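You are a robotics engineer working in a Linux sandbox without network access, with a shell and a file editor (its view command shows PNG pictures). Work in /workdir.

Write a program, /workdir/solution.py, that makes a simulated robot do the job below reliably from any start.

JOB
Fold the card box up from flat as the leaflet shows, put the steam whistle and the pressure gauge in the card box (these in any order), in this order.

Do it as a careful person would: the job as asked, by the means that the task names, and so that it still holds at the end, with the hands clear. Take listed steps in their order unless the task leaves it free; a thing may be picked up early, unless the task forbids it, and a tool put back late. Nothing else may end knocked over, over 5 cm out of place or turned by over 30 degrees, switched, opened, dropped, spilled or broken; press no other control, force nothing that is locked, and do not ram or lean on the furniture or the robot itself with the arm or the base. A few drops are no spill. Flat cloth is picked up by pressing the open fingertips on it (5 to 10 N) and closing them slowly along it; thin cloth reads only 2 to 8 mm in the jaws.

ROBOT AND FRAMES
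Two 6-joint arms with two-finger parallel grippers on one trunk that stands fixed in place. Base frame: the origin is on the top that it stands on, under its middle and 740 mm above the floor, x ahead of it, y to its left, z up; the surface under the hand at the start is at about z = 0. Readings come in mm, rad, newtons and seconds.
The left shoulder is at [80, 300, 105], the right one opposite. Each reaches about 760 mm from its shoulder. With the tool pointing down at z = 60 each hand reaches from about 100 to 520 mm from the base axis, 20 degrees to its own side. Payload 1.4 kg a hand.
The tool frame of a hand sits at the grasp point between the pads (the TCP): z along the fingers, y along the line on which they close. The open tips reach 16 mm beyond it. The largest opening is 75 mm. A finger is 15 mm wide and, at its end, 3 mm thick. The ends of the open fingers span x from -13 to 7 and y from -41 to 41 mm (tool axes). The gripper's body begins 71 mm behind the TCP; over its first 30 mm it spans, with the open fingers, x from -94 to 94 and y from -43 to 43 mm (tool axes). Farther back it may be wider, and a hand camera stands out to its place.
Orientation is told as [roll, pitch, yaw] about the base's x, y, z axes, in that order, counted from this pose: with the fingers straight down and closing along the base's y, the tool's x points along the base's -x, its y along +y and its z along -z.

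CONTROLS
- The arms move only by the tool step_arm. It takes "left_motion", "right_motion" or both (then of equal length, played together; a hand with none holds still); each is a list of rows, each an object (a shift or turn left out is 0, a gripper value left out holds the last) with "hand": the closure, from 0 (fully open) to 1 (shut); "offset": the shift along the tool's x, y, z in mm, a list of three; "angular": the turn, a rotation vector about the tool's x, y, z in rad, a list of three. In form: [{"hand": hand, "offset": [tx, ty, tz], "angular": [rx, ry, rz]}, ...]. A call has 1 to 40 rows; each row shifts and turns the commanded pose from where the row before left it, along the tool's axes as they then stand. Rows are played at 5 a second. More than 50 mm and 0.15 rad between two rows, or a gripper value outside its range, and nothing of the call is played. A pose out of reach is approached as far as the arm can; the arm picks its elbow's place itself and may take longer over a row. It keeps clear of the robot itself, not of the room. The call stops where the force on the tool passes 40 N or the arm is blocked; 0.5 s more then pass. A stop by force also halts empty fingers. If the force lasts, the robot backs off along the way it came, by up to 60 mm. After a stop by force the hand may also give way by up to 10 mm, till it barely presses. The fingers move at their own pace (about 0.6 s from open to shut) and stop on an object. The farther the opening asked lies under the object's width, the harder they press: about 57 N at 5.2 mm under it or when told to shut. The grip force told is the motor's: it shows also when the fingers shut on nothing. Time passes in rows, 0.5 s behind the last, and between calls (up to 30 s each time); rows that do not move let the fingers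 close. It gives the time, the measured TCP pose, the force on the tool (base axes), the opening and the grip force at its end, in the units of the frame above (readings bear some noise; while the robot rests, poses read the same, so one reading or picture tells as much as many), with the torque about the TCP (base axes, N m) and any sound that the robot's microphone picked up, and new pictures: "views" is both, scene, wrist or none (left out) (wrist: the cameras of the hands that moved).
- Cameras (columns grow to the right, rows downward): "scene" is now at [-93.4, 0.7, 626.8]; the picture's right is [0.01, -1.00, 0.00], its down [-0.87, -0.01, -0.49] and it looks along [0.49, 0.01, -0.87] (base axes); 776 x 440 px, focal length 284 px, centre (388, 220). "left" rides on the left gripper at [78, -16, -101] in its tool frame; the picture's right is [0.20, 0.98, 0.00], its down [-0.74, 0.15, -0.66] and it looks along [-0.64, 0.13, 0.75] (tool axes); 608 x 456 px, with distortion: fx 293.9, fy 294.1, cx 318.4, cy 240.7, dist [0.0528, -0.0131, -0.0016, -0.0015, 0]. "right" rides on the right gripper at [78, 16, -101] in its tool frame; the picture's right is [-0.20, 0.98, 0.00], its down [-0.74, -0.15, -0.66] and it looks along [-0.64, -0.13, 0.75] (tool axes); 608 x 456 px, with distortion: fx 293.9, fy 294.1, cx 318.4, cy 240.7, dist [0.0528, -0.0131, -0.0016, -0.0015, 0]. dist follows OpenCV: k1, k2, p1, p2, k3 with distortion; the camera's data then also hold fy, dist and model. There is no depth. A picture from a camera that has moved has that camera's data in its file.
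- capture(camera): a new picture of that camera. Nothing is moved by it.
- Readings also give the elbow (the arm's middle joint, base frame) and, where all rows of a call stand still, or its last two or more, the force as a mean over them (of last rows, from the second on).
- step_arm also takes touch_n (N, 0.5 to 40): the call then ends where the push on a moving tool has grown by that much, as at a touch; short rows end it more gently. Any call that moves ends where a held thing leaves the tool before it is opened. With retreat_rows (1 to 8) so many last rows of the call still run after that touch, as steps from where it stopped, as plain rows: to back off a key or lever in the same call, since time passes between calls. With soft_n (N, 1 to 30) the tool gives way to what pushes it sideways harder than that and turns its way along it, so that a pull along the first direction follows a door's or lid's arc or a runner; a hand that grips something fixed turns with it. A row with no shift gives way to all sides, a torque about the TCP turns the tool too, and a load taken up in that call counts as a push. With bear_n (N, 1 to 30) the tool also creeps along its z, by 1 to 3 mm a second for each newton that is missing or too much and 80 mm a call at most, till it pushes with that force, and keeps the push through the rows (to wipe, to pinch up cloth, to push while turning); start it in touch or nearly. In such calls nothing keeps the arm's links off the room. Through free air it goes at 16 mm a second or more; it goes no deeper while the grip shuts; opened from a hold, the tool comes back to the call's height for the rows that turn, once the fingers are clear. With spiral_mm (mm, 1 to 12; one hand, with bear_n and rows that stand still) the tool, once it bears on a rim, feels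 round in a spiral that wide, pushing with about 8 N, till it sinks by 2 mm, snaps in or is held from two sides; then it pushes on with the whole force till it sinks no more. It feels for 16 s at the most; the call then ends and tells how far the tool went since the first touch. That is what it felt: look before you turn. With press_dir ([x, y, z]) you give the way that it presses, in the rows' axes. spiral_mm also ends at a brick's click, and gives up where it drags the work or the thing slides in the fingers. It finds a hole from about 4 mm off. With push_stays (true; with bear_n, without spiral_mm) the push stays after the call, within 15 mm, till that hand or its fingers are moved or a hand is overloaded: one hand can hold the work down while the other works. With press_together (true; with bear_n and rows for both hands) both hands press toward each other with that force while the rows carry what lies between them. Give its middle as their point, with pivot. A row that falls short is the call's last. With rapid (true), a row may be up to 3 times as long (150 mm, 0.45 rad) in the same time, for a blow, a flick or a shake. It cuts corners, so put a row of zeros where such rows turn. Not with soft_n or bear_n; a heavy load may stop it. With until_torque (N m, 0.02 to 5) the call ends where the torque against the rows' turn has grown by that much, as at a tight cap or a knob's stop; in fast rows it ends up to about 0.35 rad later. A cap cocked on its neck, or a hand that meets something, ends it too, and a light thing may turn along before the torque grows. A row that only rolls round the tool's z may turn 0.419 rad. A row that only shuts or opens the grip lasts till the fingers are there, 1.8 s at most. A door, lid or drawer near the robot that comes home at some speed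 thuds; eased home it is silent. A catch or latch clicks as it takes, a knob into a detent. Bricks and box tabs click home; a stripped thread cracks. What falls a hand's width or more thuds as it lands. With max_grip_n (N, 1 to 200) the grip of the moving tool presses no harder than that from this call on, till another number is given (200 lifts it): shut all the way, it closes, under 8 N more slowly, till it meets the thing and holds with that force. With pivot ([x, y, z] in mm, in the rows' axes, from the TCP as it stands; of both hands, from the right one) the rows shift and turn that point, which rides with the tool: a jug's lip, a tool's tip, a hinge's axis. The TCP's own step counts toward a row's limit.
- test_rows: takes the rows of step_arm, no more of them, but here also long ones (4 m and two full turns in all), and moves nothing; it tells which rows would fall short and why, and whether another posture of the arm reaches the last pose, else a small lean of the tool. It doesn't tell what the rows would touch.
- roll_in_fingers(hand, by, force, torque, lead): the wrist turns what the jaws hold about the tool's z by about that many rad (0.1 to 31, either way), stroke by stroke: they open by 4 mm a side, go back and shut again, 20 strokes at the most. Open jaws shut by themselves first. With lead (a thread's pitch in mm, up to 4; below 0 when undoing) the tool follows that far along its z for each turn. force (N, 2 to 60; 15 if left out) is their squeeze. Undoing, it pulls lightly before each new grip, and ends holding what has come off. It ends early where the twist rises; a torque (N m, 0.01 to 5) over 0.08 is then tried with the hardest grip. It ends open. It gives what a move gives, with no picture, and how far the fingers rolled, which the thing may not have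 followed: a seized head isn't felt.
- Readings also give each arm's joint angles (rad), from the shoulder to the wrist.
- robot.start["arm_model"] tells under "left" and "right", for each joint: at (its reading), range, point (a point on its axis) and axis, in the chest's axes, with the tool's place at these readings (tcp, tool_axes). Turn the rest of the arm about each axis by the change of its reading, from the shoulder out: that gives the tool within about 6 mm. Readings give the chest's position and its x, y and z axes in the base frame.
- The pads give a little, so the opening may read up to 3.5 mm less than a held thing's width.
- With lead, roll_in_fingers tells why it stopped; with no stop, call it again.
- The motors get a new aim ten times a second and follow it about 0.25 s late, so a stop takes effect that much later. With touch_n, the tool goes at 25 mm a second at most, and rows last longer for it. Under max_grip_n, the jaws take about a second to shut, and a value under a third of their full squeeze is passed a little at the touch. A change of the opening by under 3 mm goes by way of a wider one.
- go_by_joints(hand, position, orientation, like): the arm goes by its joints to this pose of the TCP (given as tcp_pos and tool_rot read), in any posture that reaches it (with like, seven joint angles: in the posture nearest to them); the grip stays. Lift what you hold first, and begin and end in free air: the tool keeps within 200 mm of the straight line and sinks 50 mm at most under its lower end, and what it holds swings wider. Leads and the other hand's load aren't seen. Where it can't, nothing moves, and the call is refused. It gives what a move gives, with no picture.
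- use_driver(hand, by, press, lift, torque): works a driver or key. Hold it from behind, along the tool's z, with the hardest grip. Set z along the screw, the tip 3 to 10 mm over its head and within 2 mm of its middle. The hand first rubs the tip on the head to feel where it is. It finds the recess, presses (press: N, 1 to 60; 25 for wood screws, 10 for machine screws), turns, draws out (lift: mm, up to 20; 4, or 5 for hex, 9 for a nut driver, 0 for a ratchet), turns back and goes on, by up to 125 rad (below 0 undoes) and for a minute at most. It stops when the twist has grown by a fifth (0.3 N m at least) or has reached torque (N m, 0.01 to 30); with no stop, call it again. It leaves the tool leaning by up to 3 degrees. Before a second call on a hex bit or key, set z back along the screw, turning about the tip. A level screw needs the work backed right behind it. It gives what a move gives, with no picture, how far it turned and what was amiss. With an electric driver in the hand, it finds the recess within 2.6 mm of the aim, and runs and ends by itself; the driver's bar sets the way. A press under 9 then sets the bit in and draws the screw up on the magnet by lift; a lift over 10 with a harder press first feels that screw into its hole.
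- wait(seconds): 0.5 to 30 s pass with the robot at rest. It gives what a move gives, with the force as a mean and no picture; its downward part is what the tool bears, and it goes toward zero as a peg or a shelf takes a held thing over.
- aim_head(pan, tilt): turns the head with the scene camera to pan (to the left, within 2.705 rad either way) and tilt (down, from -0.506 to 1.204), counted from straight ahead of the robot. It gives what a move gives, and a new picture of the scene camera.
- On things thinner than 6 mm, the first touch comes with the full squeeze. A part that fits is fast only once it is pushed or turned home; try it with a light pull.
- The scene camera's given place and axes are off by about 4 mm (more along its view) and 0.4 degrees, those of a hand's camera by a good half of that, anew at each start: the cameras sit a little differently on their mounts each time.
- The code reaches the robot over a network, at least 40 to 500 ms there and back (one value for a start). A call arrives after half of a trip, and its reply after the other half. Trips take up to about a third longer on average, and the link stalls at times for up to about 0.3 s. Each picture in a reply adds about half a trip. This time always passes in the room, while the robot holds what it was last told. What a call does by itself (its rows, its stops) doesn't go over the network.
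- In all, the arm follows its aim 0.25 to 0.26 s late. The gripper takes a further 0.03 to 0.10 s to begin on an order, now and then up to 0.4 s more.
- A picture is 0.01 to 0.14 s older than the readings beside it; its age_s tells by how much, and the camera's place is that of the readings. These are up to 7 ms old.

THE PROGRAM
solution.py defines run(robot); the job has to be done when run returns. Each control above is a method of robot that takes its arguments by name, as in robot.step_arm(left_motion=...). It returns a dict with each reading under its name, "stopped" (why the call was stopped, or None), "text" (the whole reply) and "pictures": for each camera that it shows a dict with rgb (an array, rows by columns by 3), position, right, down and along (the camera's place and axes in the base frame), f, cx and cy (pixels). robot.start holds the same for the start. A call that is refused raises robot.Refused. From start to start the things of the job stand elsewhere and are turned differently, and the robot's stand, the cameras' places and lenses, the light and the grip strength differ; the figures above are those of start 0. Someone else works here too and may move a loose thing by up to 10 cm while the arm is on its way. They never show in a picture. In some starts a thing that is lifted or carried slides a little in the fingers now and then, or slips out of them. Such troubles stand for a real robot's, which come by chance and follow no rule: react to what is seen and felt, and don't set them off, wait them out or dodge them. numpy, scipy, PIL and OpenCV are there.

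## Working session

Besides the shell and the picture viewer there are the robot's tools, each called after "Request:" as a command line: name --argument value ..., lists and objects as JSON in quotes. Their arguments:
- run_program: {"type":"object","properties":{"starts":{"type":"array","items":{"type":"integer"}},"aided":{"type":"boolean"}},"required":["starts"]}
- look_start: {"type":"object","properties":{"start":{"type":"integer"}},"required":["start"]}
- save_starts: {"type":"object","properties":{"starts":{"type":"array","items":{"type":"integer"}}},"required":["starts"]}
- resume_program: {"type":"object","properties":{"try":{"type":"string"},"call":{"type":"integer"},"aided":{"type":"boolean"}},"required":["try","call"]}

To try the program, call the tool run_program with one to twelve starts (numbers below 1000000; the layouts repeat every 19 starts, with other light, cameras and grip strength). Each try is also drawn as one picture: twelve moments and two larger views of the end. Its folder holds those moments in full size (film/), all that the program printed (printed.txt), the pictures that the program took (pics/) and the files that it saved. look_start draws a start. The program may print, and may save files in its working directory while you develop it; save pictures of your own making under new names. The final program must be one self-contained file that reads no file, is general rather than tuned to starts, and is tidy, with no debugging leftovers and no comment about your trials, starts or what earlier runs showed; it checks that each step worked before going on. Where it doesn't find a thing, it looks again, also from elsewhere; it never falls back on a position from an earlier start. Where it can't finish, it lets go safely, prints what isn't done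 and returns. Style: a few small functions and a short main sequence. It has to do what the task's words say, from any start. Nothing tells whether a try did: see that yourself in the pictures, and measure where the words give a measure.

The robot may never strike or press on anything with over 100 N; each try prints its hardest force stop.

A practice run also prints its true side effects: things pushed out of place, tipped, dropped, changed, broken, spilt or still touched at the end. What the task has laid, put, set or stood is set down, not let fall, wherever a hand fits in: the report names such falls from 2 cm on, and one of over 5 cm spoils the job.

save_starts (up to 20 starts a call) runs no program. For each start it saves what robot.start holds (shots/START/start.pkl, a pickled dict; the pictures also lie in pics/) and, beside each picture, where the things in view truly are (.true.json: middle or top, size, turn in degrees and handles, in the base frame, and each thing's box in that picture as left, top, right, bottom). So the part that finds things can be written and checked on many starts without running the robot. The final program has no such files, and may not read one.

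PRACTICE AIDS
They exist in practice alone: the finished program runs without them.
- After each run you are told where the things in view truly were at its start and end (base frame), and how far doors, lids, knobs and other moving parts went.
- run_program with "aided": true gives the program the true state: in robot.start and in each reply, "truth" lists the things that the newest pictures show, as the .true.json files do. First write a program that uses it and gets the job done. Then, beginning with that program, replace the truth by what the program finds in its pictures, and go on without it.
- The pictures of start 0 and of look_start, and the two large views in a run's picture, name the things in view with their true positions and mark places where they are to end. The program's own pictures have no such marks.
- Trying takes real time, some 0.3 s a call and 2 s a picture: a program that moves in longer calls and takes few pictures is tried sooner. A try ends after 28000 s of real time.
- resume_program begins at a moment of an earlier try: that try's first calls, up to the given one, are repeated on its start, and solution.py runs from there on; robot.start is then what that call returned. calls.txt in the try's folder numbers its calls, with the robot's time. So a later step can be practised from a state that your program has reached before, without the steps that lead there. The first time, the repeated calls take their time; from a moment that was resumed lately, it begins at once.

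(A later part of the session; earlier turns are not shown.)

```bash
cd /workdir && python3 - <<'E'
import glob,cv2,numpy as np,os
def row(d,fs,n=8):
    tiles=[]
    for f in fs[:n]:
        im=cv2.imread(f)
        if 'scene' in f: im=im[60:360,188:588]
        im=cv2.resize(im,(240,180)); cv2.putText(im,d[-3:]+' '+os.path.basename(f)[:-4],(4,16),0,0.5,(0,255,255),2); tiles.append(im)
    while len(tiles)<n: tiles.append(np.zeros((180,240,3),np.uint8))
    return np.hstack(tiles)
rows=[]
d='runs/060_start199'; p=sorted(glob.glob(d+'/pics/*.png')); rows.append(row(d,p[-13:-5]))
d='runs/061_start208'; p=sorted(glob.glob(d+'/pics/*.png')); rows.append(row(d,p[-24:-16])); rows.append(row(d,p[-16:-8]))
for d in ('runs/060_start198','runs/061_start205'):
    p=sorted(glob.glob(d+'/pics/*.png')); rows.append(row(d,p[6:14])); rows.append(row(d,p[14:22]))
    print(d,' '.join(f"{l.split()[0]}:{l.split()[1]}:{l.split()[3][:4]}" for l in open(d+'/calls.txt') if float(l.split()[1])<110 and 'test' not in l))
cv2.imwrite('/tmp/extra.png',np.vstack(rows))
for d,t0,t1 in(('runs/061_start208',780,850),('runs/060_start199',780,835)):
    print(d,' '.join(f"{l.split()[0]}:{l.split()[1]}:{l.split()[3][:4]}" for l in open(d+'/calls.txt') if t0<float(l.split()[1])<t1 and 'test' not in l))
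for d in sorted(glob.glob('runs/06[01]_*')):
    print(d[-3:],''.join(os.path.basename(p)[4] for p in sorted(glob.glob(d+'/pics/*.png'))[:34]))
E
```

```text
runs/060_start198 1:1.3:aim_ 2:1.6:capt 3:1.9:capt 4:2.3:capt 5:7.4:step 6:7.6:capt 7:7.8:capt 8:8.1:capt 9:29.6:step 10:36.9:step 11:37.0:capt 12:40.0:step 13:40.2:capt 14:43.2:step 15:44.4:step 16:45.4:step 17:46.5:step 18:48.4:step 19:52.3:step 20:53.8:step 21:59.6:step 22:61.4:step 23:63.7:step 24:64.8:go_b 25:67.2:step 26:68.1:go_b 27:70.6:step 28:70.7:capt 29:71.0:capt 30:76.4:step 31:76.5:capt 32:76.8:capt 33:77.0:capt 34:78.9:step 35:79.0:capt 36:79.2:capt 37:81.2:step 38:85.4:step 39:86.7:step 40:89.2:step 41:89.3:capt 42:89.5:capt 43:89.8:capt 44:92.6:step 45:92.8:capt 46:93.0:capt 47:93.2:capt 48:95.0:step 49:95.2:capt 50:95.4:capt 51:97.4:step 52:99.3:step 53:100.6:step 54:101.6:step 55:104.1:step 56:104.3:capt 57:104.5:capt 58:104.8:capt 59:108.8:step
runs/061_start205 1:1.2:aim_ 2:1.7:capt 3:2.1:capt 4:2.6:capt 5:7.9:step 6:8.1:capt 7:8.6:capt 8:9.0:capt 9:30.2:step 10:32.8:step 11:33.1:capt 12:36.0:step 13:36.3:capt 14:39.1:step 15:40.3:step 16:41.5:step 17:43.5:step 18:45.1:step 19:48.9:step 20:50.5:step 21:53.0:step 22:55.0:step 23:57.4:step 24:58.4:go_b 25:59.4:go_b 26:62.0:step 27:65.9:step 28:66.1:capt 29:66.6:capt 30:72.1:step 31:72.4:capt 32:72.8:capt 33:73.2:capt 34:75.2:step 35:75.5:capt 36:75.9:capt 37:78.1:step 38:80.1:step 39:81.7:step 40:83.1:step 41:84.3:step 42:86.9:step 43:87.2:capt 44:87.6:capt 45:88.1:capt 46:92.3:step 47:96.2:step 48:100.1:step 49:101.9:step 50:102.2:capt 51:104.0:step 52:104.3:capt 53:107.9:step 54:109.5:step
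runs/061_start208 457:781.5:step 458:783.9:step 459:784.1:capt 460:787.0:step 461:787.1:capt 462:790.3:step 463:792.5:step 466:796.7:step 467:799.2:step 468:799.3:capt 469:802.3:step 470:802.4:capt 471:805.7:step 472:806.8:step 473:808.6:step 474:812.5:step 475:814.0:step 476:816.8:step 477:818.7:step 478:820.5:step 479:821.4:go_b 480:823.9:step 481:824.7:go_b 482:827.2:step 483:827.3:capt 484:827.6:capt 487:833.2:step 488:835.6:step 489:835.8:capt 490:838.8:step 491:838.9:capt 492:842.3:step 493:843.3:step 494:844.4:step 495:845.4:step 496:847.3:step
runs/060_start199 424:783.1:step 425:783.3:capt 426:786.6:step 441:796.2:step 442:800.0:step 443:800.3:capt 444:803.0:step 445:803.2:capt 446:806.0:step 447:808.0:step 448:809.6:step 449:813.1:step 450:814.7:step 451:823.6:step 452:825.4:step 453:825.7:capt 454:826.1:capt 455:827.5:step 456:829.0:step 457:830.2:step 458:831.3:step 459:832.9:step 460:834.9:step
190 lrsslrslrslrslrlrslrslrlrsrrrsrrrs
191 lrsslrslrslllllslrslrlrslrslrlrsrr
192 lrsslrslrslllsrlrslrlrslrslrlrsrrr
193 lrsslrslrsrrrslrslrlrslrslrlrsrsrs
194 lrsslrslrslllslrslrlrslrslrlrslrsl
195 lrsslrslrslrslrlrslrslrlrsrsrrsrrr
196 lrsslrslrsslrslrsrrrslrslrlrslrslr
197 lrsslrslrsslrslrsrrrslrslrlrslrslr
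198 lrsslrslrsllsslrslrlrslrslrlrsrrrs
199 lrsslrslrslrslrlrsrrrsrrrsrsrsrsrs
200 lrsslrslrsllllslrslrlrsrrrsrrrsrrs
201 lrsslrslrsrrrslrslrlrsrrrsrrrsrrsr
202 lrsslrslrsllllsrrrslrslrlrsrrrsrrl
203 lrsslrslrsrrrslrslrlrsrrrsrrrsrrsr
204 lrsslrslrsrrrslrslrlrslrslrlrsrrrs
205 lrsslrslrsrrsslrslrlrsrrrsrrrsrrsr
206 lrsslrslrsrrrslrslrlrsrrrsrrrsrrsr
207 lrsslrslrslllsrrrslrslrlrslrslrlrs
208 lrsslrslrslllsrrrslrslrlrslrslrlrs
```

View /tmp/extra.png

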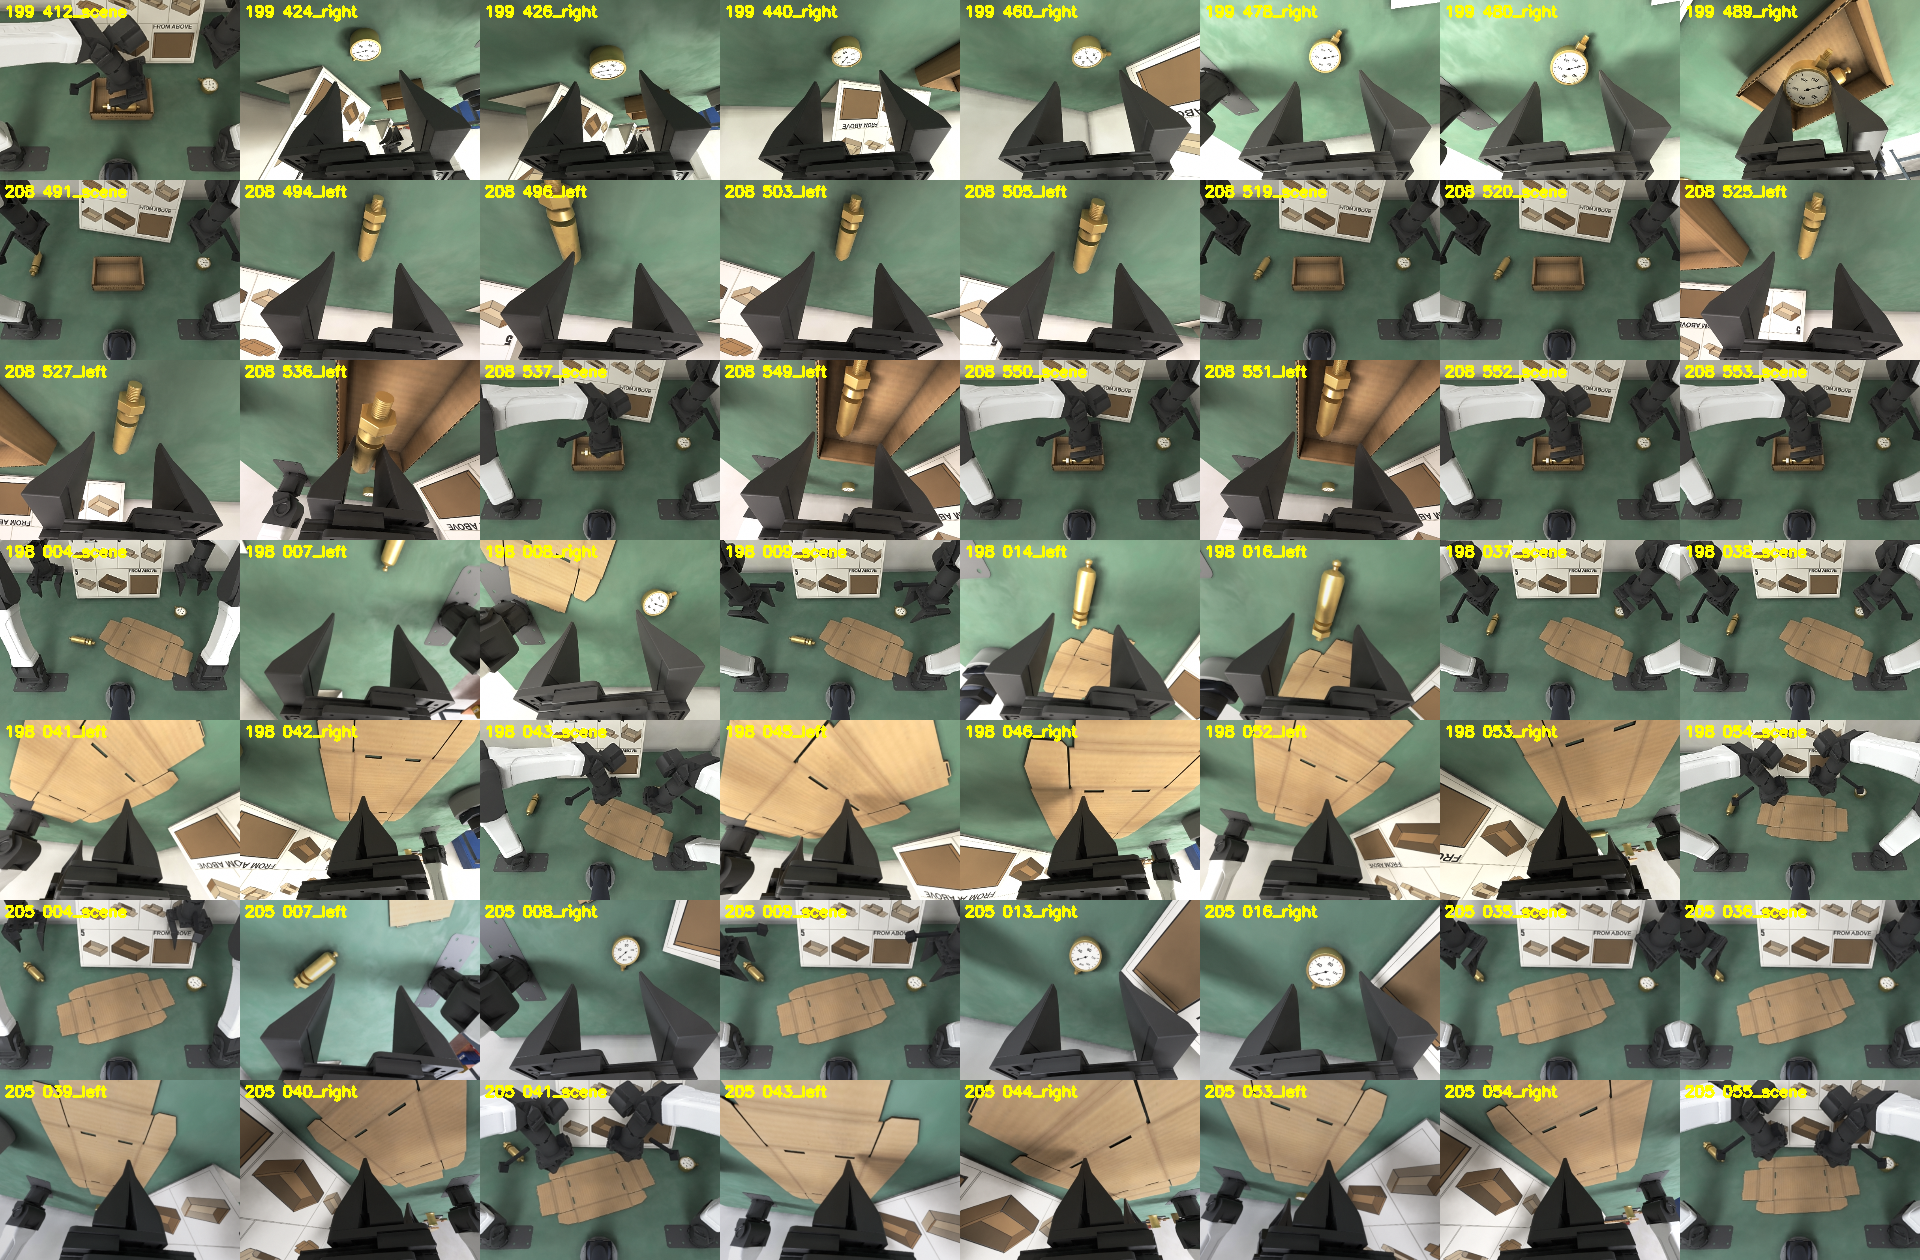

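```bash
cd /workdir && for d in runs/06[01]_*; do cmp -s solution.py $d/solution.py || echo "differs: $d"; done; echo compared; grep -nE "open\(|truth|pickle|imwrite|imread|np\.load|np\.save|note\(|mark\(|print\(" solution.py; python3 -m py_compile solution.py && echo compiles; for d in runs/04[5-9]_* runs/05*; do echo "${d#runs/} $(md5sum < $d/solution.py | cut -c1-6)"; done | awk '{split($1,a,"_"); k=a[1]" "$2; c[k]++} END{for(k in c) print k, c[k]}' | sort
```

```text
compared
1710:        print(f"Stopped: {trouble}. Not done: " + ", ".join(name for name, _ in steps))
compiles
045 d81f2c 5
046 91839b 10
047 b383ac 8
048 9efe6e 1
049 b6b696 8
050 70b0bf 3
051 62505a 12
052 cc086d 8
053 55bff1 12
054 9ab13a 12
055 9ab13a 12
056 cce81e 1
057 0738fb 1
058 ef332f 5
059 57f6ce 6
```

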